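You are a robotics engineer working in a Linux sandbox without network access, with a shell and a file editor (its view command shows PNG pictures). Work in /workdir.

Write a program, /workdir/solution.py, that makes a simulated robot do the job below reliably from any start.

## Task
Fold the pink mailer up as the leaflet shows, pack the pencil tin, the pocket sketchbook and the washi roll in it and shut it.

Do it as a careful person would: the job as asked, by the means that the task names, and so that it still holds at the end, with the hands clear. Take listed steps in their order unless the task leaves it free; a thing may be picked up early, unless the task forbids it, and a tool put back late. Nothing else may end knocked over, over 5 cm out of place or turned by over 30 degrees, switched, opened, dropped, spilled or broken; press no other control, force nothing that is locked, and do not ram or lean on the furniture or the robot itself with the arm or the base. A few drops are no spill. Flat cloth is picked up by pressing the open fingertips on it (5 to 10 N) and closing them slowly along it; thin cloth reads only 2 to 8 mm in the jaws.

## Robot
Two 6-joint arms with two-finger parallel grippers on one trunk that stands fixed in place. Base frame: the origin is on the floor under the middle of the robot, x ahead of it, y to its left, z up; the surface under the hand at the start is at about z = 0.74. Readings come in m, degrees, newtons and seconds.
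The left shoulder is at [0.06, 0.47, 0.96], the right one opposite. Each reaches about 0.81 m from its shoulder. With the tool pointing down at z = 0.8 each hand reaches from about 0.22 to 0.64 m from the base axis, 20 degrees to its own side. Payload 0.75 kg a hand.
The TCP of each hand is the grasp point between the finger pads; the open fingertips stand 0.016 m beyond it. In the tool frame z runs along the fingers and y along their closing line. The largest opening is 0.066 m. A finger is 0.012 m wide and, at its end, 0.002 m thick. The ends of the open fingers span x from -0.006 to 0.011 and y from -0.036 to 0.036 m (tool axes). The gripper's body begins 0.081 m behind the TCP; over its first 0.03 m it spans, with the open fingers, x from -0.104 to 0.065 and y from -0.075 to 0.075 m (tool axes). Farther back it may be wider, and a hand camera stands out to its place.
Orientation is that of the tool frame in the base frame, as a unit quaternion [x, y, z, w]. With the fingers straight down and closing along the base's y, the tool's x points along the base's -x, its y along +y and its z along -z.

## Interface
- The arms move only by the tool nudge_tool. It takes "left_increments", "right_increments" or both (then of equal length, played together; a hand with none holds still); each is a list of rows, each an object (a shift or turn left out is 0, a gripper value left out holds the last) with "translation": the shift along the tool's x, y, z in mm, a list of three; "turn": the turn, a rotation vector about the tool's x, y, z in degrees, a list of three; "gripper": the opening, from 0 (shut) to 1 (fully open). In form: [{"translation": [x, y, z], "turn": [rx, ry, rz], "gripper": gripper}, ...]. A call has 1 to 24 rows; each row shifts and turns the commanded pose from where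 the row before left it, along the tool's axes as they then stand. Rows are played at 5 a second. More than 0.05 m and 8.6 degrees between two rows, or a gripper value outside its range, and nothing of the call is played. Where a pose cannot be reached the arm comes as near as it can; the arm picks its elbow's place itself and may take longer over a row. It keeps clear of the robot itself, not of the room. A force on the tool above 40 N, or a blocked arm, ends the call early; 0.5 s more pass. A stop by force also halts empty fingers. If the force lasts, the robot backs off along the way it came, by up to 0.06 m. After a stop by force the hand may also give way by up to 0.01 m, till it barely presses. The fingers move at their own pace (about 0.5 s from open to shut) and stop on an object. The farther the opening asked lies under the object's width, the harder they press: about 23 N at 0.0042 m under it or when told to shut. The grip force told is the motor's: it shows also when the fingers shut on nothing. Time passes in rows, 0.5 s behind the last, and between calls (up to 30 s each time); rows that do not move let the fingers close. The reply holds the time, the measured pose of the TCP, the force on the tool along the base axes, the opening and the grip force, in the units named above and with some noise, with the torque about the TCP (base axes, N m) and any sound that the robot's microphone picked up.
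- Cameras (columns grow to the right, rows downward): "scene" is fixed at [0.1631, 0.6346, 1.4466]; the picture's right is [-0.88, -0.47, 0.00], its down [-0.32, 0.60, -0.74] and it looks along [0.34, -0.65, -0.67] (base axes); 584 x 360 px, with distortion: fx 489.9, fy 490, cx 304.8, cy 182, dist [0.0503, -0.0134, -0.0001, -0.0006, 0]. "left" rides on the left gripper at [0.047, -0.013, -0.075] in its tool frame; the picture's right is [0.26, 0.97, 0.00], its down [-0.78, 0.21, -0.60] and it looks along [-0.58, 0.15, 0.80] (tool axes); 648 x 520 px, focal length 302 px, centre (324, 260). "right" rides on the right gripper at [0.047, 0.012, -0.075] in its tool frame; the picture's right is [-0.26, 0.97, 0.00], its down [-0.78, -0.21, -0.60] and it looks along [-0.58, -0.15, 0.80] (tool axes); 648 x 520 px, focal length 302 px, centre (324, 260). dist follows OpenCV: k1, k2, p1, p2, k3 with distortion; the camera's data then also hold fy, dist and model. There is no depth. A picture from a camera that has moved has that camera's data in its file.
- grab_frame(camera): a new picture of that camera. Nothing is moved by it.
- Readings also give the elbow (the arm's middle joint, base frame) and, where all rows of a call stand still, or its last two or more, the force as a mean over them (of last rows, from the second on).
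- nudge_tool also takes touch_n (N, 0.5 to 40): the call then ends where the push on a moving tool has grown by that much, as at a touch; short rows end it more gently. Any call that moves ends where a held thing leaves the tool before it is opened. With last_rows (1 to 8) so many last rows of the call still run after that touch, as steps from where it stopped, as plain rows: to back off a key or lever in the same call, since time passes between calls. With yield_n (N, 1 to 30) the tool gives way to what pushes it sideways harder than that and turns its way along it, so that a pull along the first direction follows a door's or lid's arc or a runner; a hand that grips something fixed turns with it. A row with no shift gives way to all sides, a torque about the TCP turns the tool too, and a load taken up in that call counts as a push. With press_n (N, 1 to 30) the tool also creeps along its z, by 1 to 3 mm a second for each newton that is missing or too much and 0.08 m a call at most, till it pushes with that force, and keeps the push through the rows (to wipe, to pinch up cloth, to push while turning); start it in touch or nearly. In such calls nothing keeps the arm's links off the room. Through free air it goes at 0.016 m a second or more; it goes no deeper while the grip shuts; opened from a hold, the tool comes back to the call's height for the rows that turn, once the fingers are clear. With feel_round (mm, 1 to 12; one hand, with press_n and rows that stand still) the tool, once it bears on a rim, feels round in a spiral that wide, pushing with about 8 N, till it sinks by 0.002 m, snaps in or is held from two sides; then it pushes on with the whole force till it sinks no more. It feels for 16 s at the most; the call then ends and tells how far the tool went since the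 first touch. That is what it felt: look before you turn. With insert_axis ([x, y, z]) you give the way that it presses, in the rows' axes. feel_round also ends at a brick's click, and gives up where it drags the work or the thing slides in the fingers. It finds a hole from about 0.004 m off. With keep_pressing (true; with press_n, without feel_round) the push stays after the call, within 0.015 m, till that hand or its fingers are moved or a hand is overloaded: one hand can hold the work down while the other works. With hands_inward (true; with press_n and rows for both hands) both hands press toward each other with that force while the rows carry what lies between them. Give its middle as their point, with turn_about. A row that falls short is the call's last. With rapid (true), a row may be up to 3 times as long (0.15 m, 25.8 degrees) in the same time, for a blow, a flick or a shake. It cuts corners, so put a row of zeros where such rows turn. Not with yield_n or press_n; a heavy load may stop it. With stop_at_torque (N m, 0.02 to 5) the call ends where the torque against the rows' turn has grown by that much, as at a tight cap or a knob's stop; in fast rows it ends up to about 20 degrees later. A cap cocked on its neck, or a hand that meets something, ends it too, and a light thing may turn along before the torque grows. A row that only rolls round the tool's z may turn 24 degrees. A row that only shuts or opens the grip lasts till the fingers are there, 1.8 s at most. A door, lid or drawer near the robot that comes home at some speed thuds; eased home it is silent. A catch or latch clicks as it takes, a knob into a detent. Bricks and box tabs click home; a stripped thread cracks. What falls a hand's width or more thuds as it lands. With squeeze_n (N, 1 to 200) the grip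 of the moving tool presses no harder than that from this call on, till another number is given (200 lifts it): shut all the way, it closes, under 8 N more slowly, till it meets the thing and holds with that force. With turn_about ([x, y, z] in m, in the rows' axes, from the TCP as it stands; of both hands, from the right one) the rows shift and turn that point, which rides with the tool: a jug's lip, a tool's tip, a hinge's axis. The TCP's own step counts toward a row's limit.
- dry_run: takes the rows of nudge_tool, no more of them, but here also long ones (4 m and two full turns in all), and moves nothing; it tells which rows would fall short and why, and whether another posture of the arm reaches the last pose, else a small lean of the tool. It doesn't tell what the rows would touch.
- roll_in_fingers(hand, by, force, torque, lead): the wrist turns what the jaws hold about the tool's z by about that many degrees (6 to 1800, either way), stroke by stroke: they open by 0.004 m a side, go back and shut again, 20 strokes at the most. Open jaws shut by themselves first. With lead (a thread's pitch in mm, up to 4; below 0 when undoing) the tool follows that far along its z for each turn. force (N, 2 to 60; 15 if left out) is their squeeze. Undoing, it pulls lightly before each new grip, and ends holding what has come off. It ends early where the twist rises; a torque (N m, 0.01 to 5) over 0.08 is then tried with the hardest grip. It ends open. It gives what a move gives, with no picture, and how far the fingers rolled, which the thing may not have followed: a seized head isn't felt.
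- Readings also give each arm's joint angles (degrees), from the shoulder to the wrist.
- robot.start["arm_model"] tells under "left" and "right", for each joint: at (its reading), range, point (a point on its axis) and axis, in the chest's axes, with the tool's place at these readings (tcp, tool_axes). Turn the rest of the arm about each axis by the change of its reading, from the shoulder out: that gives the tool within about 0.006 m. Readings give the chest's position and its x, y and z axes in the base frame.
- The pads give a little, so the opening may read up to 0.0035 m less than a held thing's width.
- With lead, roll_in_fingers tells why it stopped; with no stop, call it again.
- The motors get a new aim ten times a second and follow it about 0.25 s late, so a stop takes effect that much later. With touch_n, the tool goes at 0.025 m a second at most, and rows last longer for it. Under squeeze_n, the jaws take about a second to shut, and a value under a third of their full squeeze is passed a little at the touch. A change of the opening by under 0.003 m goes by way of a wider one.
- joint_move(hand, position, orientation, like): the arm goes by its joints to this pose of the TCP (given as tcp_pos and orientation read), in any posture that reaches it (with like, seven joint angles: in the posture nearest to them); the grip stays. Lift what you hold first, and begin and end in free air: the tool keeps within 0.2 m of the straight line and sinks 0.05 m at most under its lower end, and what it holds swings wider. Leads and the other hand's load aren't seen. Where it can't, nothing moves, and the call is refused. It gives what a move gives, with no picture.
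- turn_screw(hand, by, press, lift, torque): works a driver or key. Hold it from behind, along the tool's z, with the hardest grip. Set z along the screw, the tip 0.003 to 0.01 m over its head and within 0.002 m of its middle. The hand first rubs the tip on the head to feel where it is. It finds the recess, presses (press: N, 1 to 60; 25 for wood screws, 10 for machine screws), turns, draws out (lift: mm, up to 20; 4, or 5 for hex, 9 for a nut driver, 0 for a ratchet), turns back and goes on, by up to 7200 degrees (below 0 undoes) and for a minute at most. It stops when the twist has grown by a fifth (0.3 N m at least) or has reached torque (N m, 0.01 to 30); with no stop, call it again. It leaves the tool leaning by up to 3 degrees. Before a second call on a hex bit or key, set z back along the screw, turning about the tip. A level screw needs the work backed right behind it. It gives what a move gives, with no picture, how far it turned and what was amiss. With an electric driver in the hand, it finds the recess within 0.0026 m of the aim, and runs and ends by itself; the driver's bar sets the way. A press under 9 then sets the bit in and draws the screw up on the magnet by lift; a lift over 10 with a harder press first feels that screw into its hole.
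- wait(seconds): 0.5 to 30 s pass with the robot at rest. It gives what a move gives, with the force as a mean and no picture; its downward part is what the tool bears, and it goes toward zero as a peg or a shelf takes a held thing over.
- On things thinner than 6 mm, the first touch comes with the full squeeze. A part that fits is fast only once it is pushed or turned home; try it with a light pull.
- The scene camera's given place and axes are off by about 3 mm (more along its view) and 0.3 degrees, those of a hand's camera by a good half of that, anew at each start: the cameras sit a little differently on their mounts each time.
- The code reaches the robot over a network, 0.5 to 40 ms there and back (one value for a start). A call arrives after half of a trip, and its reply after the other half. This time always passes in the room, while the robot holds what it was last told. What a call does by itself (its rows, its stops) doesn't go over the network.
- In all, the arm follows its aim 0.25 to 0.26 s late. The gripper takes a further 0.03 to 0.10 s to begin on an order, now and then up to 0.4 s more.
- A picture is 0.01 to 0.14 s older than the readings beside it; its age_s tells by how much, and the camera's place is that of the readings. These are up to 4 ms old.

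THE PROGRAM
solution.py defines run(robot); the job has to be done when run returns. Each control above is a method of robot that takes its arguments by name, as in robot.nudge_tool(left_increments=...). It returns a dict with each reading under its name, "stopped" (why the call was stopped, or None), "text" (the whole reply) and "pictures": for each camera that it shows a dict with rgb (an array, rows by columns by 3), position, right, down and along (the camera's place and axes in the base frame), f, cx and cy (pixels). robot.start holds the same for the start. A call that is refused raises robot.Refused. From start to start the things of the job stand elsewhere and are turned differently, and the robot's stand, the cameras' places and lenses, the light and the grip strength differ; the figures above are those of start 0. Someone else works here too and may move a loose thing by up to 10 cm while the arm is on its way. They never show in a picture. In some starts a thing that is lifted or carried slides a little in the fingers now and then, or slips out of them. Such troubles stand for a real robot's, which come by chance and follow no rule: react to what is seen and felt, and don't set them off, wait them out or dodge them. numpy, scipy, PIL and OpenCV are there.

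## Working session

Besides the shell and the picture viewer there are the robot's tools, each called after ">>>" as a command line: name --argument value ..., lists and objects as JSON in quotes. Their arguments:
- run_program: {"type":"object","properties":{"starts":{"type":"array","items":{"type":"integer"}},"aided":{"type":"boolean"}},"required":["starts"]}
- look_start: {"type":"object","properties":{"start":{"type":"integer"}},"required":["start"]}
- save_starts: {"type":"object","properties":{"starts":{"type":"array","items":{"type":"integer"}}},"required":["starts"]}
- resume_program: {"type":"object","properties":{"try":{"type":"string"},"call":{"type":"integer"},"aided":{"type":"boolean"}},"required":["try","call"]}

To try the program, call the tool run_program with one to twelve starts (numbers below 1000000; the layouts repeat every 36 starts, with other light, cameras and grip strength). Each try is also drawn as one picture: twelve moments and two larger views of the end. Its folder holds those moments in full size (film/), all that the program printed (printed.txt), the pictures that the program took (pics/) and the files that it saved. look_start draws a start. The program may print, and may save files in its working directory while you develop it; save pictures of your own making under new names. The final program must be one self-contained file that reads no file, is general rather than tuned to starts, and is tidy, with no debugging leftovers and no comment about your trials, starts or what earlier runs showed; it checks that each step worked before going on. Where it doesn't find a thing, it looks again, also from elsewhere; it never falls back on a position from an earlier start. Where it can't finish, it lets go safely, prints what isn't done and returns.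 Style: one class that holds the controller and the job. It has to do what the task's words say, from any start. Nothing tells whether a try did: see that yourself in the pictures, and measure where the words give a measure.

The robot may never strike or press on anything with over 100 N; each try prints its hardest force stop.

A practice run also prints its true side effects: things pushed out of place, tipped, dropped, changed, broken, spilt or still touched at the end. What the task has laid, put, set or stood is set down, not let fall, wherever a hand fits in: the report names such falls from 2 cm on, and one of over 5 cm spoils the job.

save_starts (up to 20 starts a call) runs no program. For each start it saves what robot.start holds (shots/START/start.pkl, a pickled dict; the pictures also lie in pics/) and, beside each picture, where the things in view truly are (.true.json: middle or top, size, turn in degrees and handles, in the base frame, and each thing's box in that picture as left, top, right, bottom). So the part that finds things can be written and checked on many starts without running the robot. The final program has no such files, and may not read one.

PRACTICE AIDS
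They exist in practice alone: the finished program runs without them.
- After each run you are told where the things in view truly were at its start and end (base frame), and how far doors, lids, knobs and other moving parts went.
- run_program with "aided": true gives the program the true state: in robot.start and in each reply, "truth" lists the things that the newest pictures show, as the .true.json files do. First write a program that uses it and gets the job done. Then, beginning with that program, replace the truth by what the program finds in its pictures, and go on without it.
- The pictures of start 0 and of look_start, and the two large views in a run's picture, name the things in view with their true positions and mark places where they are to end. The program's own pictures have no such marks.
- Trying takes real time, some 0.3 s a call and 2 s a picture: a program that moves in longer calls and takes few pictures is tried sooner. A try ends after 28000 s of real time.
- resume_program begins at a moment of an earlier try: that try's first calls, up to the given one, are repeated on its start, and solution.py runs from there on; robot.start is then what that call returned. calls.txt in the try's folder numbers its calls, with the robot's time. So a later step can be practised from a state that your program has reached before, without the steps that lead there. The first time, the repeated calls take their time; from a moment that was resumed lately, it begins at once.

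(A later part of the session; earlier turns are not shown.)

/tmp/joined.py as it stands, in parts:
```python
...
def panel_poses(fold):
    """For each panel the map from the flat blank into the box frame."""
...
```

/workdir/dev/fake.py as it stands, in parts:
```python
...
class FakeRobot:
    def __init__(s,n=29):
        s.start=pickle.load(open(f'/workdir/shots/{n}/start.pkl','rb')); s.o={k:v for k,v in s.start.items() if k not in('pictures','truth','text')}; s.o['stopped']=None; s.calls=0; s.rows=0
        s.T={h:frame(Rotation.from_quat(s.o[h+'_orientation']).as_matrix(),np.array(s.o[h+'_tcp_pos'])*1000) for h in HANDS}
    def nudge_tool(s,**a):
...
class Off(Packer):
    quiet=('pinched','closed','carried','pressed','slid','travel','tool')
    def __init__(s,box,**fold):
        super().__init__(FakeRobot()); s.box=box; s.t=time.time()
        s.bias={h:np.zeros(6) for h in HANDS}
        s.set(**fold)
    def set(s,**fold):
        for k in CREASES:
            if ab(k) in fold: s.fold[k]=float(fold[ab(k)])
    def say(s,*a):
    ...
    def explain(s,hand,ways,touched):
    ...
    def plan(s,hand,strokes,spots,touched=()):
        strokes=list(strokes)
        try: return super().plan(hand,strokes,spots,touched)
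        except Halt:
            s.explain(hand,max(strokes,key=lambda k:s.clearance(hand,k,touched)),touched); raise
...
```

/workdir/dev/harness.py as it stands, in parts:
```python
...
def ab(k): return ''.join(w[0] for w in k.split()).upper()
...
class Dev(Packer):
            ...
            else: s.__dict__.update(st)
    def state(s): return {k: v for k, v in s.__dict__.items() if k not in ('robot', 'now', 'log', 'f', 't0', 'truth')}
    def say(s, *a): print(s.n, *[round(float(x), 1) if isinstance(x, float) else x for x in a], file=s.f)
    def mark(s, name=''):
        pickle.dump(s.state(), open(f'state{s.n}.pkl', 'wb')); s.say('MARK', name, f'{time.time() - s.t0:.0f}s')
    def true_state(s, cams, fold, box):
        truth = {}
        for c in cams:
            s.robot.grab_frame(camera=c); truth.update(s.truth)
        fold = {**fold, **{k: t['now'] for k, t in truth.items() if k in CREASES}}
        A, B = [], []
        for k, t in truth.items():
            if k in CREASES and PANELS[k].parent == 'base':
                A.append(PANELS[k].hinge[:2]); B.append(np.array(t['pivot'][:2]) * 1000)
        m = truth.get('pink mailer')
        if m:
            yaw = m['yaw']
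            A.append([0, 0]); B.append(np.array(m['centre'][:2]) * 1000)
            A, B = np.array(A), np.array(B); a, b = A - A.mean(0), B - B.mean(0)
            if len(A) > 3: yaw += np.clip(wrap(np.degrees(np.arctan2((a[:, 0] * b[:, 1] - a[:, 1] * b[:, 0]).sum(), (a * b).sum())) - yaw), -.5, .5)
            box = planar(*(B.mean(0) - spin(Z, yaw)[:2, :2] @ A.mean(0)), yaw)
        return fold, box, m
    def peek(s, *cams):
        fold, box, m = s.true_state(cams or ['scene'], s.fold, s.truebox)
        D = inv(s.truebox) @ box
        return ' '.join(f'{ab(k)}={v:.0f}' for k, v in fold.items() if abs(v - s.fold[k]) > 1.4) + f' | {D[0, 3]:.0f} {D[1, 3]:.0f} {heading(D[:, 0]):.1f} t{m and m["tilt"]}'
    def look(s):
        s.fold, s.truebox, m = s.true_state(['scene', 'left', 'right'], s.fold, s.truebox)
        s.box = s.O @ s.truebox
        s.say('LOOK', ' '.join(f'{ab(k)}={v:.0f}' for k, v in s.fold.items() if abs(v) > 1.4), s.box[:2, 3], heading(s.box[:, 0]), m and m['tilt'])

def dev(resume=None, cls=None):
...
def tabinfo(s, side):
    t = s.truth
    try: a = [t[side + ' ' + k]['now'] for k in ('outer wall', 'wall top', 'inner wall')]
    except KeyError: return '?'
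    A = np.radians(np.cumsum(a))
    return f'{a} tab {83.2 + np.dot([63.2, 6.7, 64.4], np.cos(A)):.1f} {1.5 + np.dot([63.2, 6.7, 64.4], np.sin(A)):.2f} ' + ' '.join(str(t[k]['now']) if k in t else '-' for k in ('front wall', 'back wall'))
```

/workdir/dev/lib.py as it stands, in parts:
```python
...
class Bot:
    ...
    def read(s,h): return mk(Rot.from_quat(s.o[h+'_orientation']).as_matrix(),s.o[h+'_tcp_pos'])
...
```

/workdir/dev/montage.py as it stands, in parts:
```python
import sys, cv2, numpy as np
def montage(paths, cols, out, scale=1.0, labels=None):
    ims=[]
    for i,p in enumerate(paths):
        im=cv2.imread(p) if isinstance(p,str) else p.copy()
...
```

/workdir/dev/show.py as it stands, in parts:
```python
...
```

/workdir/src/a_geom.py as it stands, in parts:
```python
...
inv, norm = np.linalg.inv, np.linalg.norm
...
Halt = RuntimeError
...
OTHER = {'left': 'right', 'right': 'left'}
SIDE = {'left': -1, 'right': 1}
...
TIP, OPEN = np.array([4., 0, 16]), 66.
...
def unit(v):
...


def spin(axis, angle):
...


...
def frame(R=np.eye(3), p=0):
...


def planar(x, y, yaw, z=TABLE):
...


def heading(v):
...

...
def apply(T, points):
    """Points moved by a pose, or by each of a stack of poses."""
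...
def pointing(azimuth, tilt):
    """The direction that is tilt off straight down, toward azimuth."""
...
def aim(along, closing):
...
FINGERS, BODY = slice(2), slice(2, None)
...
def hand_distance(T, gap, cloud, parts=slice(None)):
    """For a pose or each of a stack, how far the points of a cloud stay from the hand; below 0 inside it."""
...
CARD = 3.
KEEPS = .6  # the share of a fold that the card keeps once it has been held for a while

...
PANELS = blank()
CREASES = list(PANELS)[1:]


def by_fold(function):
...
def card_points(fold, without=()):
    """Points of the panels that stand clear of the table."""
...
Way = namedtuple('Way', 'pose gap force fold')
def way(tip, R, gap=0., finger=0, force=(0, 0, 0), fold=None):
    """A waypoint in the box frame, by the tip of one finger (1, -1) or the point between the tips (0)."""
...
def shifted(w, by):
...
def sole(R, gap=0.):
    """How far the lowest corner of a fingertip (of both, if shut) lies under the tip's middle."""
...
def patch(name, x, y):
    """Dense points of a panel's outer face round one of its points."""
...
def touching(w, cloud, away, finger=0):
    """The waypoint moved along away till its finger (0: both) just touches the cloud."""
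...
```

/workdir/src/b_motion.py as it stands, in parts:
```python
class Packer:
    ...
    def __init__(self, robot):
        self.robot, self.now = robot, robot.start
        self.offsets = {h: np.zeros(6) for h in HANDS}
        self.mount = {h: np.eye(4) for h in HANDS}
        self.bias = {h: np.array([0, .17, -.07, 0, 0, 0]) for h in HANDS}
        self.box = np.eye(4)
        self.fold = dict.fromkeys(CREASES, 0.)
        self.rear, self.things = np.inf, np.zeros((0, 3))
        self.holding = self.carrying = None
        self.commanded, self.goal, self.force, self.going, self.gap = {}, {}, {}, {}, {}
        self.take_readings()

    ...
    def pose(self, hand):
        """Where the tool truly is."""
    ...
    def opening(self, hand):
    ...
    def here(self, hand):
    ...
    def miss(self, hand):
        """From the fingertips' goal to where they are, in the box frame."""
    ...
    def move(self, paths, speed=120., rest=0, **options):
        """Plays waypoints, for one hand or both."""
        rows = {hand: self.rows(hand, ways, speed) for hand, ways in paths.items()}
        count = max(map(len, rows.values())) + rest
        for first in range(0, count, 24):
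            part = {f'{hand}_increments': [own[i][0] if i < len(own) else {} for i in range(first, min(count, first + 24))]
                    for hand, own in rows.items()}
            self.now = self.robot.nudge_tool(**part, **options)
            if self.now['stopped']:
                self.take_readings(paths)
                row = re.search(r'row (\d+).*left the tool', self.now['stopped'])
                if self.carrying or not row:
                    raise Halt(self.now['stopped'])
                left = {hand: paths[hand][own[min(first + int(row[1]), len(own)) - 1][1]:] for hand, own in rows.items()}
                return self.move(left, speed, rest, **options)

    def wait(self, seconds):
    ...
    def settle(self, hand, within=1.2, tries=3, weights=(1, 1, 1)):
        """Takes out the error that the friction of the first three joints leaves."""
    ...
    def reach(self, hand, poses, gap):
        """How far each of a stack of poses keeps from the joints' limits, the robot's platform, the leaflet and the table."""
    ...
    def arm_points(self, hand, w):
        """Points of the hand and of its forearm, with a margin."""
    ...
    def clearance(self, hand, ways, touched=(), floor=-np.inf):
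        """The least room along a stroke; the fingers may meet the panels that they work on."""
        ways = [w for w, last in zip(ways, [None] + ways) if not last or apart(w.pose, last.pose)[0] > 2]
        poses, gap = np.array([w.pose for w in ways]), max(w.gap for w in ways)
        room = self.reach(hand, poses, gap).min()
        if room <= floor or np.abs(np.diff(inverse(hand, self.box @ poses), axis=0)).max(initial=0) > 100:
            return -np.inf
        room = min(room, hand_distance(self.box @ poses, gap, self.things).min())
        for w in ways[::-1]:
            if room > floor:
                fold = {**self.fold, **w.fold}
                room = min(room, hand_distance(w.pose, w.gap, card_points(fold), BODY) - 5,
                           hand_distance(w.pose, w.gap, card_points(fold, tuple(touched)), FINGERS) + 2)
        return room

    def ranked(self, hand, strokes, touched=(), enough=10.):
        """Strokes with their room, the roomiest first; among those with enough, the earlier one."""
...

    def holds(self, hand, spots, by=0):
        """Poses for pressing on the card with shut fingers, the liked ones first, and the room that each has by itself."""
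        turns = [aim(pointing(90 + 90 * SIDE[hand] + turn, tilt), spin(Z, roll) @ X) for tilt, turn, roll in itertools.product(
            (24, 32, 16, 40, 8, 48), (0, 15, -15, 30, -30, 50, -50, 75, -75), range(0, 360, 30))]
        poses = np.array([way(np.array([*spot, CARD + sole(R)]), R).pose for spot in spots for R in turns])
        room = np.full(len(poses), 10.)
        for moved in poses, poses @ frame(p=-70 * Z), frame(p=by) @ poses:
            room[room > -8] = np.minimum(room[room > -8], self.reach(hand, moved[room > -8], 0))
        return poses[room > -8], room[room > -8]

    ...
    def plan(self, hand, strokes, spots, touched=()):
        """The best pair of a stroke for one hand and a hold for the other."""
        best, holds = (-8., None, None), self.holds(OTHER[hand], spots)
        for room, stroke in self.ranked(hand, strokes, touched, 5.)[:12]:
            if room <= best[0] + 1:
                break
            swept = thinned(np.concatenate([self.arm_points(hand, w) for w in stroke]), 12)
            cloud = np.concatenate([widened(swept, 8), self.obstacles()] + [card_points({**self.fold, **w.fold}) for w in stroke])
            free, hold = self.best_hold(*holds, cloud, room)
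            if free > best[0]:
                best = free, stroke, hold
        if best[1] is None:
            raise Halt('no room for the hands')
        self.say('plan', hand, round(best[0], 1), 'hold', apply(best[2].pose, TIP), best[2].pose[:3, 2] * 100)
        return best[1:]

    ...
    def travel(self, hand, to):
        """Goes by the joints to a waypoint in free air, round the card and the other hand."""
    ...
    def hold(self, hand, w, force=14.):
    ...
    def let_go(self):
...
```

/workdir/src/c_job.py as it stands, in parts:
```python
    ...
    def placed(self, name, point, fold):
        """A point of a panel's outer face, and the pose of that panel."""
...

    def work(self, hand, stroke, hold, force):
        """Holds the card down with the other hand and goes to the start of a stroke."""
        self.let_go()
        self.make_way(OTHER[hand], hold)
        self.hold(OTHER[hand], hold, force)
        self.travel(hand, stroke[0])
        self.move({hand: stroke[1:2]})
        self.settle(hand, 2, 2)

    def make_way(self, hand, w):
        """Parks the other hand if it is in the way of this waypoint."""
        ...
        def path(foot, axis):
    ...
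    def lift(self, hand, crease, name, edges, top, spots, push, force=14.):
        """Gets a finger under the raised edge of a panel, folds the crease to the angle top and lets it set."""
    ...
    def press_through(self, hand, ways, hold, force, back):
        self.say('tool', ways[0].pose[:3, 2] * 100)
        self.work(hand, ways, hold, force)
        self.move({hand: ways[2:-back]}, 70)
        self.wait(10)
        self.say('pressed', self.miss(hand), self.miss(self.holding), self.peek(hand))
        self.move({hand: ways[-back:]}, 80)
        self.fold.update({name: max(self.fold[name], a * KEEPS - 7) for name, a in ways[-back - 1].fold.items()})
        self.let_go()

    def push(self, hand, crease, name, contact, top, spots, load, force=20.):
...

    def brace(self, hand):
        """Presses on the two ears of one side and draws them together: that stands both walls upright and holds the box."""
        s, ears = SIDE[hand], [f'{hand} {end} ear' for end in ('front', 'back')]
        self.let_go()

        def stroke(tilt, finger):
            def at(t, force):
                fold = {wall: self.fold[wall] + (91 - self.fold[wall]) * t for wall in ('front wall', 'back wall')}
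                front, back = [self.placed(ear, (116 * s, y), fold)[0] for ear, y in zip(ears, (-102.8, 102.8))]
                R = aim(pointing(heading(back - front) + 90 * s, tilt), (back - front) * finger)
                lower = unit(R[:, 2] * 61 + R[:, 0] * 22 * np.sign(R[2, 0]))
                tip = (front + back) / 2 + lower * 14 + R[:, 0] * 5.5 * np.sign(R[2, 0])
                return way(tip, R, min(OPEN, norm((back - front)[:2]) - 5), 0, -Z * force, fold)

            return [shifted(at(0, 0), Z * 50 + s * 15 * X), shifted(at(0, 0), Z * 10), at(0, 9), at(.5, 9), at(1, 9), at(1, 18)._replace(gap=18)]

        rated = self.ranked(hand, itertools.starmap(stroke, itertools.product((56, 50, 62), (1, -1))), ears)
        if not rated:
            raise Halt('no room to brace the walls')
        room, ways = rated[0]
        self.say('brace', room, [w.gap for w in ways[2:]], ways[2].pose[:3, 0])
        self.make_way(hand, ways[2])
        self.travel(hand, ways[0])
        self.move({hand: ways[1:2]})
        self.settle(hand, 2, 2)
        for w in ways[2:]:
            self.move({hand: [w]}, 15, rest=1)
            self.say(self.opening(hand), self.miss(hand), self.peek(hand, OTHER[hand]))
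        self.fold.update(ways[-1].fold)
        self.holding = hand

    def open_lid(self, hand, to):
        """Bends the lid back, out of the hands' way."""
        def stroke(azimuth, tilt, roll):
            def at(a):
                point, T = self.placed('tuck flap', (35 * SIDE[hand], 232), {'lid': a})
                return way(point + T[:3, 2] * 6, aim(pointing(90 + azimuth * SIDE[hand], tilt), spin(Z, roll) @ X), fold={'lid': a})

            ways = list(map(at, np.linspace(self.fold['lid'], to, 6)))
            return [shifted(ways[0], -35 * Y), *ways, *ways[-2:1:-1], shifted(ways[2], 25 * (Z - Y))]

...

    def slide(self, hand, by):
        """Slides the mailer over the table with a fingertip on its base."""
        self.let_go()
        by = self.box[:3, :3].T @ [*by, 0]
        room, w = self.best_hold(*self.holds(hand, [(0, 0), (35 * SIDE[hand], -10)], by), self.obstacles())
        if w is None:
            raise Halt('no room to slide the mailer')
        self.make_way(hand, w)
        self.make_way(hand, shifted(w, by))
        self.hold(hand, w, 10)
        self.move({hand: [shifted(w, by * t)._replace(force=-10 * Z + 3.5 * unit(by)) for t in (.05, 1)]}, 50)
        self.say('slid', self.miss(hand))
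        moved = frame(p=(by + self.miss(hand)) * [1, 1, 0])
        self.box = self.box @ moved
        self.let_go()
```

```bash
cd /workdir; python - <<'E'
import re
b=open('src/b_motion.py').read()
b=b.replace("""        self.holding = self.carrying = None
""","""        self.holding = self.carrying = None
        self.clicks = 0
""")
b=b.replace("""            self.now = self.robot.nudge_tool(**part, **options)
""","""            self.now = self.robot.nudge_tool(**part, **options)
            self.clicks += 'heard: click' in self.now['text']
""")
b=b.replace("""        room = min(room, hand_distance(self.box @ poses, gap, self.things).min())
""","""        room = min(room, hand_distance(self.box @ poses, gap, self.things).min())
        if self.holding == OTHER[hand] and room > floor:
            room = min(room, hand_distance(poses, gap, self.arm_points(self.holding, self.here(self.holding))).min() - 4)
""")
b=b.replace("""    def holds(self, hand, spots, by=0):
        \"\"\"Poses for pressing on the card with shut fingers, the liked ones first, and the room that each has by itself.\"\"\"
""","""    def roomiest(self, hand, strokes, touched):
        rated = self.ranked(hand, strokes, touched)
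        if not rated:
            raise Halt(f'the {touched[0]} is out of reach')
        self.say('room', hand, touched[0], rated[0][0])
        return rated[0][1]

    def holds(self, hand, spots, by=0):
        \"\"\"Poses for pressing on the card with shut fingers, the liked ones first, and the room that each has by itself.\"\"\"
""")
b=b.replace("poses = np.array([way(np.array([*spot, CARD + sole(R)]), R).pose for spot in spots for R in turns])","poses = np.array([way(np.array([*spot, CARD][:3]) + Z * sole(R), R).pose for spot in spots for R in turns])")
b=b.replace("""        \"\"\"The best pair of a stroke for one hand and a hold for the other.\"\"\"
""","""        \"\"\"The best pair of a stroke for one hand and a hold for the other; without spots, that one stays as it is.\"\"\"
        if not spots:
            return self.roomiest(hand, strokes, touched), None
        self.let_go()
""")
open('src/b_motion.py','w').write(b)
c=open('src/c_job.py').read()
c=c.replace("""        self.let_go()
        self.make_way(OTHER[hand], hold)
        self.hold(OTHER[hand], hold, force)
        self.travel(hand, stroke[0])
""","""        if hold:
            self.let_go()
            self.make_way(OTHER[hand], hold)
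            self.hold(OTHER[hand], hold, force)
        self.travel(hand, stroke[0])
""").replace("def work(self, hand, stroke, hold, force):","def work(self, hand, stroke, hold=None, force=0.):")
c=c.replace("""        self.move({hand: ways[2:-back]}, 70)
        self.wait(10)
""","""        self.move({hand: ways[2:-back]}, 70, rest=3)
""").replace("""ways[-back - 1].fold.items()})
        self.let_go()
""","""ways[-back - 1].fold.items()})
""")
i=c.index('    def brace(');j=c.index('    def slide(')
c=c[:i]+'''    def brace(self, hand):
        """Presses on the two ears of one side and draws them together: that stands both walls upright and holds the box."""
        s, ears = SIDE[hand], [f'{hand} {end} ear' for end in ('front', 'back')]
        self.let_go()

        def stroke(tilt, finger):
            def at(t, force):
                fold = {wall: self.fold[wall] + (91 - self.fold[wall]) * t for wall in ('front wall', 'back wall')}
                front, back = [self.placed(ear, (116 * s, y), fold)[0] for ear, y in zip(ears, (-102.8, 102.8))]
                R = aim(pointing(heading(back - front) + 90 * s, tilt), (back - front) * finger)
                lower = unit(R[:, 2] * 61 + R[:, 0] * 22 * np.sign(R[2, 0]))
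                tip = (front + back) / 2 + lower * 14 + R[:, 0] * 5.5 * np.sign(R[2, 0])
                return way(tip, R, min(OPEN, norm((back - front)[:2]) - 5), 0, -Z * force, fold)

            return [shifted(at(0, 0), Z * 50 + s * 15 * X), shifted(at(0, 0), Z * 10), at(0, 9), at(.5, 9), at(1, 9), at(1, 18)]

        ways = self.roomiest(hand, itertools.starmap(stroke, itertools.product((56, 50, 62), (1, -1))), ears)
        self.make_way(hand, ways[2])
        self.work(hand, ways)
        self.move({hand: ways[2:]}, 15, rest=1)
        self.say('braced', self.opening(hand), self.miss(hand), self.peek(hand, OTHER[hand]))
        self.fold.update(ways[-1].fold)
        self.holding = hand

    def rock(self):
        """Shifts the bracing hand's load from one ear to the other."""
        w = self.here(self.holding)
        self.move({self.holding: [w._replace(pose=w.pose @ frame(p=TIP) @ frame(spin(Z, a)) @ frame(p=-TIP), gap=w.gap - 4)
                                  for a in (4, 8, 8, 0, -8, -8, 0)]})

    def open_lid(self, hand, to):
        """Bends the lid back, out of the hands' way."""
        def stroke(x, azimuth, tilt, roll):
            def at(a):
                point, T = self.placed('lid', (x * SIDE[hand], 195), {'lid': a})
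                R = aim(pointing(90 + azimuth * SIDE[hand], tilt + (a - to) / 4), spin(Z, roll) @ X)
                return way(point + T[:3, 2] * 6, R, fold={'lid': a})

            ways = list(map(at, np.linspace(self.fold['lid'], to, 7)))
            return [shifted(ways[0], 15 * Z - 25 * Y), *ways, *ways[-2:2:-1], shifted(ways[3], 30 * Z - 15 * Y)]

        strokes = itertools.starmap(stroke, itertools.product((50,), (30, 15, 50), (30, 38, 22), range(0, 360, 45)))
        ways = self.roomiest(hand, strokes, ['lid', 'tuck flap'])
        self.travel(hand, ways[0])
        self.move({hand: ways[1:8]}, 90, rest=2)
        self.say('lid', self.miss(hand), self.peek(hand, OTHER[hand]))
        self.move({hand: ways[8:]})
        self.fold['lid'] = to * KEEPS

    def roll_over(self, hand):
        """Rolls a raised side wall over its ears: one finger takes the inner wall round, the other backs the outer wall."""
        s, names = SIDE[hand], [f'{hand} {part}' for part in SIDE_WALL]
        first = np.array([self.fold[name] for name in names[:3]])
        stages = [*np.linspace(first, np.maximum(first, (90, 35, 38)), 5), (90, 46, 50), (90, 57, 63), (90, 66, 76), (90, 70, 88), (90, 68, 100), (90, 68, 108)]

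        def stroke(early, tilt, y, finger):
            def at(outer, top, inner):
                fold = dict(zip(names, (outer, top, inner, 90, 90) if outer > 80 else (outer, top, inner)))
                lean = np.interp(outer + top + inner, (60, 100, 180, 240, 266), (46, 36, 20, 8, 0))
                R = spin(X, np.interp(lean, (20, 36), (tilt, early))) @ aim(pointing(90 + 90 * s, lean), -s * finger * X)
                point, T = self.placed(names[2], (192 * s, y), fold)
                gap = np.clip((86 - s * point[0]) / np.cos(np.radians(lean)), 13, OPEN)
                w = way(point, R, gap, finger, T[:3, 2] * 2, fold)
                return touching(w, apply(T, patch(names[2], 192 * s, y)), -T[:3, 2], finger)

            ways = list(itertools.starmap(at, stages))
            near = shifted(ways[0], s * 10 * X)
            return [shifted(near, s * 30 * X + 20 * Z), near, *ways]

        ways = self.roomiest(hand, itertools.starmap(stroke, itertools.product((8, 0), (16, 8), (0, -8, 8), (s, -s))), names)
        self.work(hand, ways)
        self.move({hand: ways[2:]}, 55, rest=1)
        self.fold.update(ways[-1].fold)
        self.say('rolled', self.opening(hand), self.miss(hand), self.peek(hand, OTHER[hand]))

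    def seat(self, hand, braced):
        """Pinches the rolled wall, leaning out of the way of the other hand, which presses its ridge till the tab clicks."""
        s, far, names = SIDE[hand], OTHER[hand], tuple(f'{hand} {part}' for part in SIDE_WALL)
        upright = aim(-Z, X * np.sign(self.here(hand).pose[0, 1]))
        turns = [aim(pointing(90 - s * (90 - azimuth), tilt), Z) @ spin(Z, roll) for tilt, azimuth, roll in itertools.product(
            (28, 36, 20, 44, 52), (-15, 0, -30, 15), (90, 270, 60, 120, 240, 300, 45, 135, 225, 315))]
        presses = np.array([way(np.array([78.5 * s, y, 68.5]), R).pose for R in turns for y in (24, 34, 14)])
        room = np.min([self.reach(far, presses, 0), self.reach(far, presses @ frame(p=-45 * Z), 0),
                       hand_distance(presses, 0, card_points(self.fold), BODY) - 5,
                       hand_distance(presses, 0, card_points(self.fold, names), FINGERS) + 2], 0)
        options = []
        for tilt, y in (32, -8), (24, -16), (40, -8), (32, -16), (40, 0), (48, 0):
            pinch = way(np.array([80 * s, y, 48]), spin(X, tilt) @ upright, 14)
            free = np.minimum(room, min(8, self.clearance(hand, [pinch], names)))
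            free[free > -6] = np.minimum(free[free > -6], hand_distance(presses[free > -6], 0, self.arm_points(hand, pinch)))
            options.append((free.max(), pinch, Way(presses[free.argmax()], 0., np.zeros(3), {})))
        free, pinch, press = max(options, key=lambda option: option[0])
        if free <= -6:
            raise Halt(f'no room to press the {names[1]}')
        self.say('seat', free, apply(pinch.pose, TIP), pinch.pose[:3, 2] * 100, apply(press.pose, TIP), press.pose[:3, 2] * 100, press.pose[:3, 0] * 100)
        clicks = self.clicks
        self.move({hand: [pinch]}, 40)
        self.settle(hand, 2, 2)
        self.move({hand: [pinch._replace(gap=0)]}, rest=6, squeeze_n=6)
        self.say('pinched', self.opening(hand), self.miss(hand), self.peek(hand, far), tabinfo(self, hand))
        if braced:
            self.rock()
        self.let_go()
        self.say('released', self.opening(hand), self.miss(hand), self.peek(hand, far), tabinfo(self, hand))
        press = shifted(press, X * self.miss(hand)[0])
        self.travel(far, shifted(press, 10 * Z - 35 * press.pose[:3, 2]))
        for off in 0, -3, 3, -1, -6, 6:
            if self.clicks > clicks:
                break
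            over = shifted(press, Z * 9 + X * s * off)
            self.move({far: [over]}, 50)
            self.settle(far, 1.2, 3, (1, .3, 0))
            for force in 7, 15, 24:
                self.move({far: [shifted(over, -10 * Z)._replace(force=force * (s * .2 * X - Z))]}, 25, rest=1)
                self.say('press', off, force, self.miss(far), self.peek(far), tabinfo(self, hand))
                if self.clicks > clicks or self.miss(far)[2] < -7:
                    break
            self.move({far: [over]}, 40)
        self.move({far: [shifted(press, 12 * Z - 60 * press.pose[:3, 2])]})
        self.move({hand: [pinch._replace(gap=26)]}, rest=2, squeeze_n=200)
        self.move({hand: [shifted(pinch, -60 * pinch.pose[:3, 2])._replace(gap=26)]})
        return self.clicks > clicks

'''+c[j:]
open('src/c_job.py','w').write(c)
a=open('src/a_geom.py').read()
a=a.replace("CREASES = list(PANELS)[1:]\n","CREASES = list(PANELS)[1:]\nSIDE_WALL = ('outer wall', 'wall top', 'inner wall', 'front ear', 'back ear')\n")
a=a.replace("KEEPS = .6  # the share of a fold that the card keeps once it has been held for a while","KEEPS = .57  # the share of a fold that the card keeps")
open('src/a_geom.py','w').write(a)
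h=open('dev/harness.py').read()
h=h.replace("    t = s.truth\n    try: a","    t = getattr(s,'truth',{})\n    try: a")
open('dev/harness.py','w').write(h)
f=open('dev/fake.py').read()
f=f.replace("s.o['stopped']=None;","s.o['stopped']=None; s.o['text']='';").replace("quiet=('pinched',","quiet=('braced','lid','rolled','released','press','pinched',")
open('dev/fake.py','w').write(f)
E
cat > dev/t26.py <<'E'
import sys; sys.path.insert(0,'/workdir/dev')
from fake import *
for x,y in ((395,-50),(390,-130),(370,-180)):
  print(x,y)
  d=Off(planar(x,y,-90),FW=75,BW=70,RFE=64,RBE=58,LFE=64,LBE=58,RLW=13,RIW=12,LIW=12,RWT=2,LWT=2); d.rear=x+260
  try:
    d.brace('right'); d.open_lid('left',-95)
    d.lift('left','left outer wall','left inner wall',[(-214,-20)],100,None,1.5)
    d.roll_over('left'); d.seat('left',True)
  except Halt as e: print(e)
E
python dev/t26.py
```

```text
395 -50
room right right front ear 0.5 (0.0s)Traceback (most recent call last):
  File "/workdir/dev/t26.py", line 7, in <module>
    d.brace('right'); d.open_lid('left',-95)
    ~~~~~~~^^^^^^^^^
  File "/tmp/joined.py", line 772, in brace
    self.work(hand, ways)
    ~~~~~~~~~^^^^^^^^^^^^
TypeError: Off.work() missing 2 required positional arguments: 'hold' and 'force'
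```

```bash
cd /workdir; sed -n 40,60p dev/fake.py; sed -i 's/def work(s,hand,stroke,hold,force)/def work(s,hand,stroke,hold=None,force=0.)/' dev/fake.py; python dev/t26.py
```

```text
                if n not in touched: t.append((hand_distance(w.pose,w.gap,c,FINGERS)+2,'F'+ab(n)))
            out.append('%.0f:%s'%min(t))
        print('   ',' '.join(out),ways[1].pose[:3,2].round(2)*100,ways[-2].pose[:3,2].round(2)*100,ways[1].pose[:3,0].round(1))
    def plan(s,hand,strokes,spots,touched=()):
        strokes=list(strokes)
        try: return super().plan(hand,strokes,spots,touched)
        except Halt:
            s.explain(hand,max(strokes,key=lambda k:s.clearance(hand,k,touched)),touched); raise
    def work(s,hand,ways,hold,force):
        touched=[k for w in ways for k in w.fold]+['right lid wing']*('back wall' in ways[3].fold)+[f'{h} inner wall' for h in HANDS if f'{h} outer wall' in ways[3].fold]
        s.explain(hand,ways,touched)
        H=hold.pose; t=[(s.reach(OTHER[hand],H[None],0)[0],'reach'),(hand_distance(H,0,widened(np.concatenate([s.arm_points(hand,w) for w in ways]),8)),'hand'),(hand_distance(H,0,card_shell(s.fold)),'shell')]
        for n in CREASES: t.append((min(hand_distance(H,0,(lambda c:c[c[:,2]>5])(apply(panel_poses({**s.fold,**w.fold})[n],panel_points(n)))) for w in ways),ab(n)))
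        print('      holder',['%.0f:%s'%x for x in sorted(t)[:4]],H[:3,0].round(1)); super().work(hand,ways,hold,force)
395 -50
room right right front ear 0.5 (0.0s)Traceback (most recent call last):
  File "/workdir/dev/t26.py", line 7, in <module>
    d.brace('right'); d.open_lid('left',-95)
    ~~~~~~~^^^^^^^^^
  File "/tmp/joined.py", line 772, in brace
    self.work(hand, ways)
    ~~~~~~~~~^^^^^^^^^^^^
TypeError: Off.work() missing 2 required positional arguments: 'hold' and 'force'
```

```bash
cd /workdir; python - <<'E'
f=open('dev/fake.py').read()
i=f.index('    def plan(')
f=f[:i]+'''    def roomiest(s,hand,strokes,touched):
        strokes=list(strokes)
        try: w=super().roomiest(hand,strokes,touched)
        except Halt:
            s.explain(hand,max(strokes,key=lambda k:s.clearance(hand,k,touched)),touched); raise
        if s.clearance(hand,w,touched)<3: s.explain(hand,w,touched)
        return w
'''
f=f.replace("            for n in CREASES:\n                c=apply(P[n]","            if s.holding==OTHER[hand]: t.append((hand_distance(w.pose,w.gap,s.arm_points(s.holding,s.here(s.holding)))-4,'hand'))\n            for n in CREASES:\n                c=apply(P[n]")
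open('dev/fake.py','w').write(f)
E
python dev/t26.py
```

```text
395 -50
room right right front ear 0.5 (0.1s)
    30:reach5 21:BRLW 16:BRLW 9:FRLW 1:FRLW 1:FRLW [-88.   4. -47.] [-88.   7. -47.] [ 0.5 -0.  -0.9]
room left lid 10.0 (0.5s)
room left left inner wall 10.0 (1.0s)
room left left outer wall 10.0 (0.6s)
seat 5.6 [-80.  -8.  48.] [  0.   64.3 -76.6] [-78.5  24.   68.5] [-45.3 -12.2 -88.3] [-85.3 -22.9  46.9] (0.3s)
travel right -2 -3 29 (0.0s)
390 -130
room right right front ear 0.5 (0.0s)
    26:reach5 19:reach5 16:BRLW 9:FRLW 1:FRLW 1:FRLW [-88.   4. -47.] [-88.   7. -47.] [ 0.5 -0.  -0.9]
room left lid 0.4 (0.3s)
    19:reach4 16:FLLW 14:reach4 14:FLLW 13:FLLW 11:FLLW 8:reach1 0:reach2 8:reach1 11:FLLW 13:FLLW 19:reach4 [ 44.  76. -47.] [ 38.  66. -64.] [0.3 0.3 0.9]
travel left 3 2 27 (0.1s)
room left left inner wall 10.0 (0.7s)
room left left outer wall 8.0 (0.3s)
seat 5.6 [-80.  -8.  48.] [  0.   64.3 -76.6] [-78.5  24.   68.5] [-45.3 -12.2 -88.3] [-85.3 -22.9  46.9] (0.3s)
travel right -2 -3 26 (0.0s)
370 -180
room right right front ear 0.5 (0.0s)
    22:reach5 14:reach5 13:reach5 9:FRLW 1:FRLW 1:FRLW [-88.   4. -47.] [-88.   7. -47.] [ 0.5 -0.  -0.9]
    21:reach1 12:FLLW 14:FLLW 4:reach2 -17:reach2 -25:reach2 -25:reach2 -25:reach2 -25:reach2 -25:reach2 -17:reach2 -10:reach2 [ 40.  70. -59.] [ 33.  58. -74.] [0.  0.6 0.8]
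the lid is out of reach
```

```bash
cd /workdir; sed -i 's/self.travel(far, shifted(press, 10 \* Z - 35 \* press.pose\[:3, 2\]))/self.travel(far, shifted(press, 12 * Z - 60 * press.pose[:3, 2]))/' src/c_job.py; cat > solution.py <<'E'
import sys; sys.path.insert(0,'/workdir/dev')
from harness import *
def job(s):
    s.clicks=0; s.look()
    s.brace('right'); s.mark(); s.open_lid('left',-95); s.look(); s.mark()
    s.lift('left','left outer wall','left inner wall',[(-214,-20)],100,None,1.5); s.look(); s.mark()
    s.roll_over('left'); s.mark(); s.say(s.seat('left',True)); s.look()
run=dev(('049_start29',292))(job)
E
```

```text
(no output)
```

>>> resume_program --try "049_start29" --call 292 --aided true

```text
start 29: the program ran to its end; ended at 632 s after 79 calls; force stops 0; side effects: none; picture: runs/068_start29/film.png
truly, at the start (base frame, m): pink mailer middle [0.366, -0.065, 0.741], turned -102.0 degrees; pencil tin middle [0.52, 0.273, 0.754], turned -90.0 degrees; pink mailer inside top [0.37, -0.066, 0.743], turned -102.0 degrees; pocket sketchbook middle [0.367, 0.285, 0.754], turned -11.0 degrees; washi roll middle [0.445, 0.279, 0.754], turned -95.0 degrees; pink mailer front wall middle [0.286, -0.048, 0.741], turned to 0.0 degrees (shut 90.0, open 0.0); pink mailer back wall middle [0.448, -0.083, 0.741], turned to -0.0 degrees (shut 90.0, open 0.0); pink mailer right outer wall middle [0.342, -0.178, 0.741], turned to -0.0 degrees (shut 90.0, open 0.0); pink mailer right front ear middle [0.265, -0.148, 0.741], turned to -0.0 degrees (shut 90.0, open 0.0); order board middle [0.445, 0.279, 0.745], turned -95.0 degrees; pink mailer left front ear middle [0.308, 0.052, 0.741], turned to -0.0 degrees (shut 90.0, open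 0.0); pink mailer left outer wall middle [0.39, 0.047, 0.741], turned to -0.0 degrees (shut 90.0, open 0.0); pink mailer right back ear middle [0.425, -0.182, 0.741], turned to 0.0 degrees (shut 90.0, open 0.0); pink mailer right wall top middle [0.335, -0.212, 0.741], turned to -0.0 degrees (shut 90.0, open 0.0); pink mailer left back ear middle [0.468, 0.018, 0.741], turned to 0.0 degrees (shut 90.0, open 0.0); pink mailer left wall top middle [0.398, 0.081, 0.741], turned to -0.0 degrees (shut 90.0, open 0.0)
truly, at the end (base frame, m): pink mailer middle [0.4, -0.056, 0.742], turned -90.0 degrees; pencil tin middle [0.52, 0.273, 0.754], turned -90.0 degrees; pocket sketchbook middle [0.367, 0.285, 0.754], turned -11.0 degrees; washi roll middle [0.445, 0.279, 0.754], turned -95.0 degrees; pink mailer left front ear middle [0.365, 0.029, 0.775], turned to 76.3 degrees (shut 90.0, open 0.0); pink mailer left lid wing middle [0.514, 0.038, 0.824], turned to 0.0 degrees (shut 90.0, open 0.0); pink mailer front wall middle [0.343, -0.056, 0.772], turned to 79.2 degrees (shut 90.0, open 0.0); pink mailer lid middle [0.514, -0.057, 0.824], turned to -47.8 degrees (shut 90.0, open 0.0); pink mailer left back ear middle [0.44, 0.033, 0.776], turned to 65.7 degrees (shut 90.0, open 0.0); pink mailer left outer wall middle [0.4, 0.059, 0.742], turned to -0.2 degrees (shut 90.0, open 0.0); pink mailer back wall middle [0.46, -0.056, 0.772], turned to 73.8 degrees (shut 90.0, open 0.0); pink mailer left wall top middle [0.4, 0.093, 0.742], turned to 13.7 degrees (shut 90.0, open 0.0); pink mailer left inner wall middle [0.401, 0.124, 0.757], turned to 13.7 degrees (shut 90.0, open 0.0); pink mailer tuck flap middle [0.584, -0.057, 0.858], turned to 0.2 degrees (shut 90.0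, open 0.0); pink mailer right lid wing middle [0.511, -0.151, 0.828], turned to 12.9 degrees (shut 90.0, open 0.0); pink mailer right back ear middle [0.441, -0.148, 0.776], turned to 59.4 degrees (shut 90.0, open 0.0)
truly, parts that move: pink mailer front wall turns from 90 (shut) to 0 (open) degrees: 0 at the start, 0 to 143.7 on the way, 79.2 at the end; pink mailer back wall turns from 90 (shut) to 0 (open) degrees: -0 at the start, -0.1 to 95.5 on the way, 73.8 at the end; pink mailer right outer wall turns from 90 (shut) to 0 (open) degrees: -0 at the start, -0.2 to 5 on the way, 1.2 at the end; pink mailer right front ear turns from 90 (shut) to 0 (open) degrees: -0 at the start, -20 to 125.4 on the way, 62.9 at the end; pink mailer left front ear turns from 90 (shut) to 0 (open) degrees: -0 at the start, -20 to 129.1 on the way, 76.3 at the end; pink mailer left outer wall turns from 90 (shut) to 0 (open) degrees: -0 at the start, -0.7 to 0.4 on the way, -0.2 at the end; pink mailer right back ear turns from 90 (shut) to 0 (open) degrees: 0 at the start, -1 to 125.2 on the way, 59.4 at the end; pink mailer right wall top turns from 90 (shut) to 0 (open) degrees: -0 at the start, -0.7 to 0.2 on the way, 0.2 at the end
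```

```bash
cd /workdir; ./o | grep -v -e force -e tool
```

```text
295 LOOK FW=76 BW=70 L=6 LFE=76 LBE=66 LIW=11 RFE=74 RBE=74 RLW=18 RIW=14 [394.6 -51.8] -88.7 0
295 room right right front ear -2.8
295 travel right 7 6 20
300 braced 24.8 [0.4 3.6 3.5] FW=85 BW=90 L=4 RBE=72 RLW=8 | -0 0 0.3 t1
300 MARK 10s
300 room left lid 10.0
300 travel left -8 -8 11
304 lid [ 3.3 -1.9 -0.5] L=-94 RBE=71 RLW=13 | -1 1 -0.1 t0
308 LOOK FW=85 BW=90 L=-50 LFE=76 LBE=66 LIW=11 RFE=73 RBE=70 RLW=13 RIW=14 [395.9 -50.8] -89.0 0
308 MARK 23s
308 room left left inner wall 10.0
308 travel left 20 14 28
314 pressed [ 4.6 -3.1 -2.8] [4.8 5.6 1.7] RFE=69 RBE=65 ROW=5 | -2 2 0.3 t5
318 LOOK FW=86 BW=91 L=-49 LFE=76 LBE=66 LOW=50 LIW=14 RFE=69 RBE=65 RLW=13 ROW=5 RIW=14 [397.9 -48.3] -89.0 5
318 MARK 50s
318 room left left outer wall 10.0
318 travel left 14 12 9
325 rolled 13.2 [-5.1 1.1 -3.2] LFE=78 LBE=66 LOW=-1 LWT=14 LIW=14 RFE=66 RBE=62 ROW=2 | -1 2 -1.5 t2
325 MARK 63s
325 seat 5.5 [-80. -8. 48.] [ 0. 64.3 -76.6] [-78.5 34. 68.5] [-34.2 0. -94. ] [-81.4 -50. 29.6]
330 pinched 2.3 [ 0.3 -0.7 1.8] LFE=88 LBE=66 LOW=-1 LWT=14 LIW=14 RFE=65 RBE=62 ROW=3 | -1 2 -1.4 t3 [-0.7, 13.7, 13.7] tab 210.5 31.17 86.2 -
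335 released 2.4 [0.5 0.1 3. ] FW=83 BW=75 LBE=66 LOW=-1 LWT=14 LIW=14 RFE=63 RBE=59 ROW=1 | 0 3 -1.0 t5 [-0.7, 13.7, 13.7] tab 210.5 31.17 82.6 75.4
335 travel right -2 -3 8
339 press 0 7 [ 1.9 -6. -14.3] FW=81 BW=75 LBE=66 LOW=-1 LWT=14 LIW=14 RFE=63 RBE=59 | 1 4 -1.0 t6 [-0.7, 13.7, 13.7] tab 210.5 31.17 81.3 75.2
345 press -3 7 [ 1.6 -6.2 -15.1] FW=81 BW=75 LBE=66 LOW=-1 LWT=14 LIW=14 RFE=63 RBE=59 | 1 4 -1.0 t6 [-0.7, 13.7, 13.7] tab 210.5 31.17 80.7 75.1
349 press 3 7 [ 1.6 -6.8 -14.3] FW=80 BW=75 LBE=66 LOW=-1 LWT=14 LIW=14 RFE=63 RBE=59 | 2 4 -1.1 t7 [-0.7, 13.7, 13.7] tab 210.5 31.17 80.4 75.0
356 press -1 7 [ 1.8 -4.5 -14.9] FW=80 BW=75 LBE=66 LOW=-1 LWT=14 LIW=14 RFE=63 RBE=59 | 2 4 -0.7 t7 [-0.7, 13.7, 13.7] tab 210.5 31.17 79.9 75.0
360 press -6 7 [ 3.4 -4. -13.4] FW=80 BW=75 LBE=66 LOW=-1 LWT=14 LIW=14 RFE=63 RBE=59 | 2 4 -0.7 t7 [-0.7, 13.7, 13.7] tab 210.5 31.17 79.6 74.9
364 press 6 7 [ 0.5 -8.4 -15.6] FW=79 BW=75 LBE=66 LOW=-1 LWT=14 LIW=14 RFE=63 RBE=59 | 2 4 -0.7 t7 [-0.7, 13.7, 13.7] tab 210.5 31.17 79.4 74.9
368 False
371 LOOK FW=79 BW=74 L=-48 LFE=76 LBE=66 LWT=14 LIW=14 RFE=69 RBE=59 RLW=13 ROW=5 RIW=14 [401.4 -50.6] -89.7 0
371 MARK end 116s
```

```bash
cd /workdir; python dev/show.py 068 3 0.8 316,317,318,324,325,313 >/dev/null; cat > dev/t27.py <<'E'
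import sys; sys.path.insert(0,'/workdir/dev')
from fake import *
st=pickle.load(open('/workdir/runs/068_start29/state318.pkl','rb'))
class O(Off):
    def work(s,hand,ways,*a):
        for w in ways:
            P=panel_poses({**s.fold,**w.fold})['left inner wall']
            print([round(v) for v in list(w.fold.values())[:3]],round(w.gap),'tips',apply(w.pose,TIP+Y*w.gap/2).round(),apply(w.pose,TIP-Y*w.gap/2).round(),'z',w.pose[:3,2].round(2)*100,'pt',apply(P,[-192,0,0]).round(),'edge',apply(P,[-214,0,0]).round())
        raise SystemExit
d=O(st['box']); d.fold=st['fold']; d.roll_over('left')
E
python dev/t27.py
```

```text
room left left outer wall 10.0 (0.3s)
[50, 1, 14] 13 tips [-198.    1.   99.] [-189.    0.  108.] z [ 71.  10. -70.] pt [-146.    0.   90.] edge [-156.    0.  109.]
[50, 1, 14] 13 tips [-168.    1.   79.] [-159.    0.   88.] z [ 71.  10. -70.] pt [-146.    0.   90.] edge [-156.    0.  109.]
[50, 1, 14] 13 tips [-158.    1.   79.] [-149.    0.   88.] z [ 71.  10. -70.] pt [-146.    0.   90.] edge [-156.    0.  109.]
[60, 9, 20] 13 tips [-131.    1.   93.] [-121.    0.  101.] z [ 63.  11. -77.] pt [-119.    0.  101.] edge [-120.    0.  123.]
[70, 18, 26] 13 tips [-103.    1.   97.] [-92.   0. 104.] z [ 55.  14. -83.] pt [-91.   0. 104.] edge [-82.   0. 124.]
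[80, 26, 32] 25 tips [-87.   2.  87.] [-65.   0.  98.] z [ 47.  18. -86.] pt [-64.   0.  97.] edge [-48.   0. 112.]
[90, 35, 38] 47 tips [-86.   5.  66.] [-43.   0.  84.] z [ 40.  23. -89.] pt [-43.   0.  83.] edge [-22.   0.  89.]
[90, 46, 50] 49 tips [-86.   4.  53.] [-39.   0.  68.] z [ 32.  26. -91.] pt [-40.   0.  67.] edge [-18.   0.  64.]
[90, 57, 63] 44 tips [-86.   3.  40.] [-43.   0.  51.] z [ 24.  27. -93.] pt [-43.   0.  50.] edge [-24.   0.  39.]
[90, 66, 76] 35 tips [-86.   2.  32.] [-52.   0.  38.] z [ 17.  27. -95.] pt [-52.   0.  38.] edge [-38.   0.  20.]
[90, 70, 88] 25 tips [-86.   1.  29.] [-61.   0.  32.] z [ 10.  27. -96.] pt [-61.   0.  31.] edge [-53.   0.  11.]
[90, 68, 100] 19 tips [-86.   0.  29.] [-68.   0.  29.] z [  4.  28. -96.] pt [-67.   0.  29.] edge [-63.   0.   8.]
[90, 68, 108] 13 tips [-86.   0.  29.] [-73.   0.  29.] z [  0.  28. -96.] pt [-73.   0.  29.] edge [-71.   0.   7.]
```

View /workdir/view/a.png

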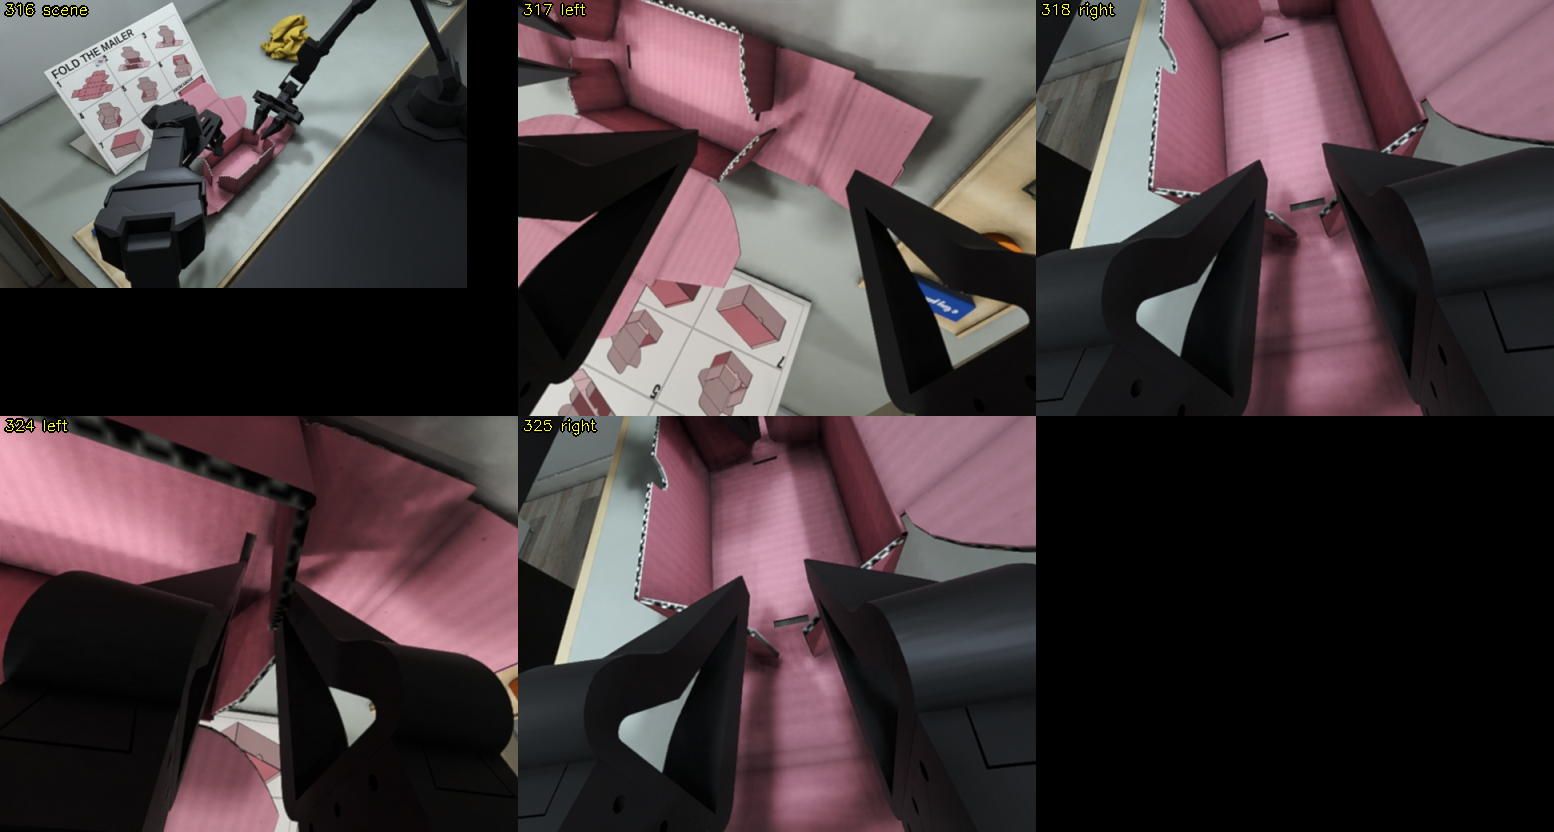

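```bash
cd /workdir; python - <<'E'
c=open('src/c_job.py').read()
c=c.replace("""                fold = {wall: self.fold[wall] + (91 - self.fold[wall]) * t for wall in ('front wall', 'back wall')}
""","""                fold = {name: self.fold[name] + (91 - self.fold[name]) * t for name in ('front wall', 'back wall', *ears)}
""")
open('src/c_job.py','w').write(c)
h=open('dev/harness.py').read()
h=h.replace("        fold = {**fold, **{k","        s.seen = set(truth)\n        fold = {**fold, **{k")
h=h.replace("""' '.join(f'{ab(k)}={v:.0f}' for k, v in s.fold.items() if abs(v) > 1.4)""","""' '.join(f'{ab(k)}{"=" if k in s.seen else "?"}{v:.0f}' for k, v in s.fold.items() if abs(v) > 1.4)""")
h=h.replace("'truth')}\n    def say","'truth', 'seen')}\n    def say")
open('dev/harness.py','w').write(h)
E
cat > solution.py <<'E'
import sys; sys.path.insert(0,'/workdir/dev')
from harness import *
def job(s):
    s.clicks=0; s.look()
    s.lift('left','left outer wall','left inner wall',[(-214,-20)],100,[(10,0),(25,0),(45,0)],1.5,16); s.let_go(); s.look(); s.mark()
    s.brace('right'); s.mark(); s.open_lid('left',-100); s.look(); s.mark()
    s.roll_over('left'); s.mark(); s.say(s.seat('left',True)); s.look()
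run=dev(('049_start29',292))(job)
E
```

```text
(no output)
```

>>> resume_program --try "049_start29" --call 292 --aided true

```text
start 29: the program ran to its end; ended at 657 s after 87 calls; force stops 0; side effects: none; picture: runs/069_start29/film.png
truly, at the start (base frame, m): pink mailer middle [0.366, -0.065, 0.741], turned -102.0 degrees; pencil tin middle [0.52, 0.273, 0.754], turned -90.0 degrees; pink mailer inside top [0.37, -0.066, 0.743], turned -102.0 degrees; pocket sketchbook middle [0.367, 0.285, 0.754], turned -11.0 degrees; washi roll middle [0.445, 0.279, 0.754], turned -95.0 degrees; pink mailer front wall middle [0.286, -0.048, 0.741], turned to 0.0 degrees (shut 90.0, open 0.0); pink mailer back wall middle [0.448, -0.083, 0.741], turned to -0.0 degrees (shut 90.0, open 0.0); pink mailer right outer wall middle [0.342, -0.178, 0.741], turned to -0.0 degrees (shut 90.0, open 0.0); pink mailer right front ear middle [0.265, -0.148, 0.741], turned to -0.0 degrees (shut 90.0, open 0.0); order board middle [0.445, 0.279, 0.745], turned -95.0 degrees; pink mailer left front ear middle [0.308, 0.052, 0.741], turned to -0.0 degrees (shut 90.0, open 0.0); pink mailer left outer wall middle [0.39, 0.047, 0.741], turned to -0.0 degrees (shut 90.0, open 0.0); pink mailer right back ear middle [0.425, -0.182, 0.741], turned to 0.0 degrees (shut 90.0, open 0.0); pink mailer right wall top middle [0.335, -0.212, 0.741], turned to -0.0 degrees (shut 90.0, open 0.0); pink mailer left back ear middle [0.468, 0.018, 0.741], turned to 0.0 degrees (shut 90.0, open 0.0); pink mailer left wall top middle [0.398, 0.081, 0.741], turned to -0.0 degrees (shut 90.0, open 0.0)
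truly, at the end (base frame, m): pink mailer middle [0.396, -0.056, 0.741], turned -88.0 degrees; pencil tin middle [0.52, 0.273, 0.754], turned -90.0 degrees; pink mailer inside top [0.4, -0.056, 0.743], turned -88.0 degrees; pocket sketchbook middle [0.367, 0.285, 0.754], turned -11.0 degrees; washi roll middle [0.445, 0.279, 0.754], turned -95.0 degrees; pink mailer left front ear middle [0.358, 0.028, 0.775], turned to 76.3 degrees (shut 90.0, open 0.0); pink mailer lid middle [0.511, -0.052, 0.821], turned to -52.0 degrees (shut 90.0, open 0.0); pink mailer front wall middle [0.339, -0.058, 0.772], turned to 79.1 degrees (shut 90.0, open 0.0); pink mailer left outer wall middle [0.392, 0.057, 0.751], turned to 17.4 degrees (shut 90.0, open 0.0); pink mailer left back ear middle [0.433, 0.035, 0.776], turned to 63.5 degrees (shut 90.0, open 0.0); pink mailer left lid wing middle [0.507, 0.043, 0.821], turned to 0.0 degrees (shut 90.0, open 0.0); pink mailer left wall top middle [0.391, 0.091, 0.761], turned to 0.9 degrees (shut 90.0, open 0.0); pink mailer back wall middle [0.456, -0.054, 0.772], turned to 74.2 degrees (shut 90.0, open 0.0); pink mailer left inner wall middle [0.39, 0.12, 0.779], turned to 14.4 degrees (shut 90.0, open 0.0); pink mailer tuck flap middle [0.583, -0.049, 0.851], turned to 0.2 degrees (shut 90.0, open 0.0); pink mailer right lid wing middle [0.513, -0.146, 0.826], turned to 12.9 degrees (shut 90.0, open 0.0)
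truly, parts that move: pink mailer front wall turns from 90 (shut) to 0 (open) degrees: 0 at the start, 0 to 84.8 on the way, 79.1 at the end; pink mailer back wall turns from 90 (shut) to 0 (open) degrees: -0 at the start, -0 to 91.9 on the way, 74.2 at the end; pink mailer right outer wall turns from 90 (shut) to 0 (open) degrees: -0 at the start, -0 to 2.9 on the way, 0.7 at the end; pink mailer right front ear turns from 90 (shut) to 0 (open) degrees: -0 at the start, -0 to 81.4 on the way, 74 at the end; pink mailer left front ear turns from 90 (shut) to 0 (open) degrees: -0 at the start, -0 to 93.8 on the way, 76.3 at the end; pink mailer left outer wall turns from 90 (shut) to 0 (open) degrees: -0 at the start, -0 to 90.3 on the way, 17.4 at the end; pink mailer right back ear turns from 90 (shut) to 0 (open) degrees: 0 at the start, 0 to 85.3 on the way, 73.7 at the end; pink mailer right wall top turns from 90 (shut) to 0 (open) degrees: -0 at the start, -0.2 to 0.5 on the way, 0.5 at the end
```

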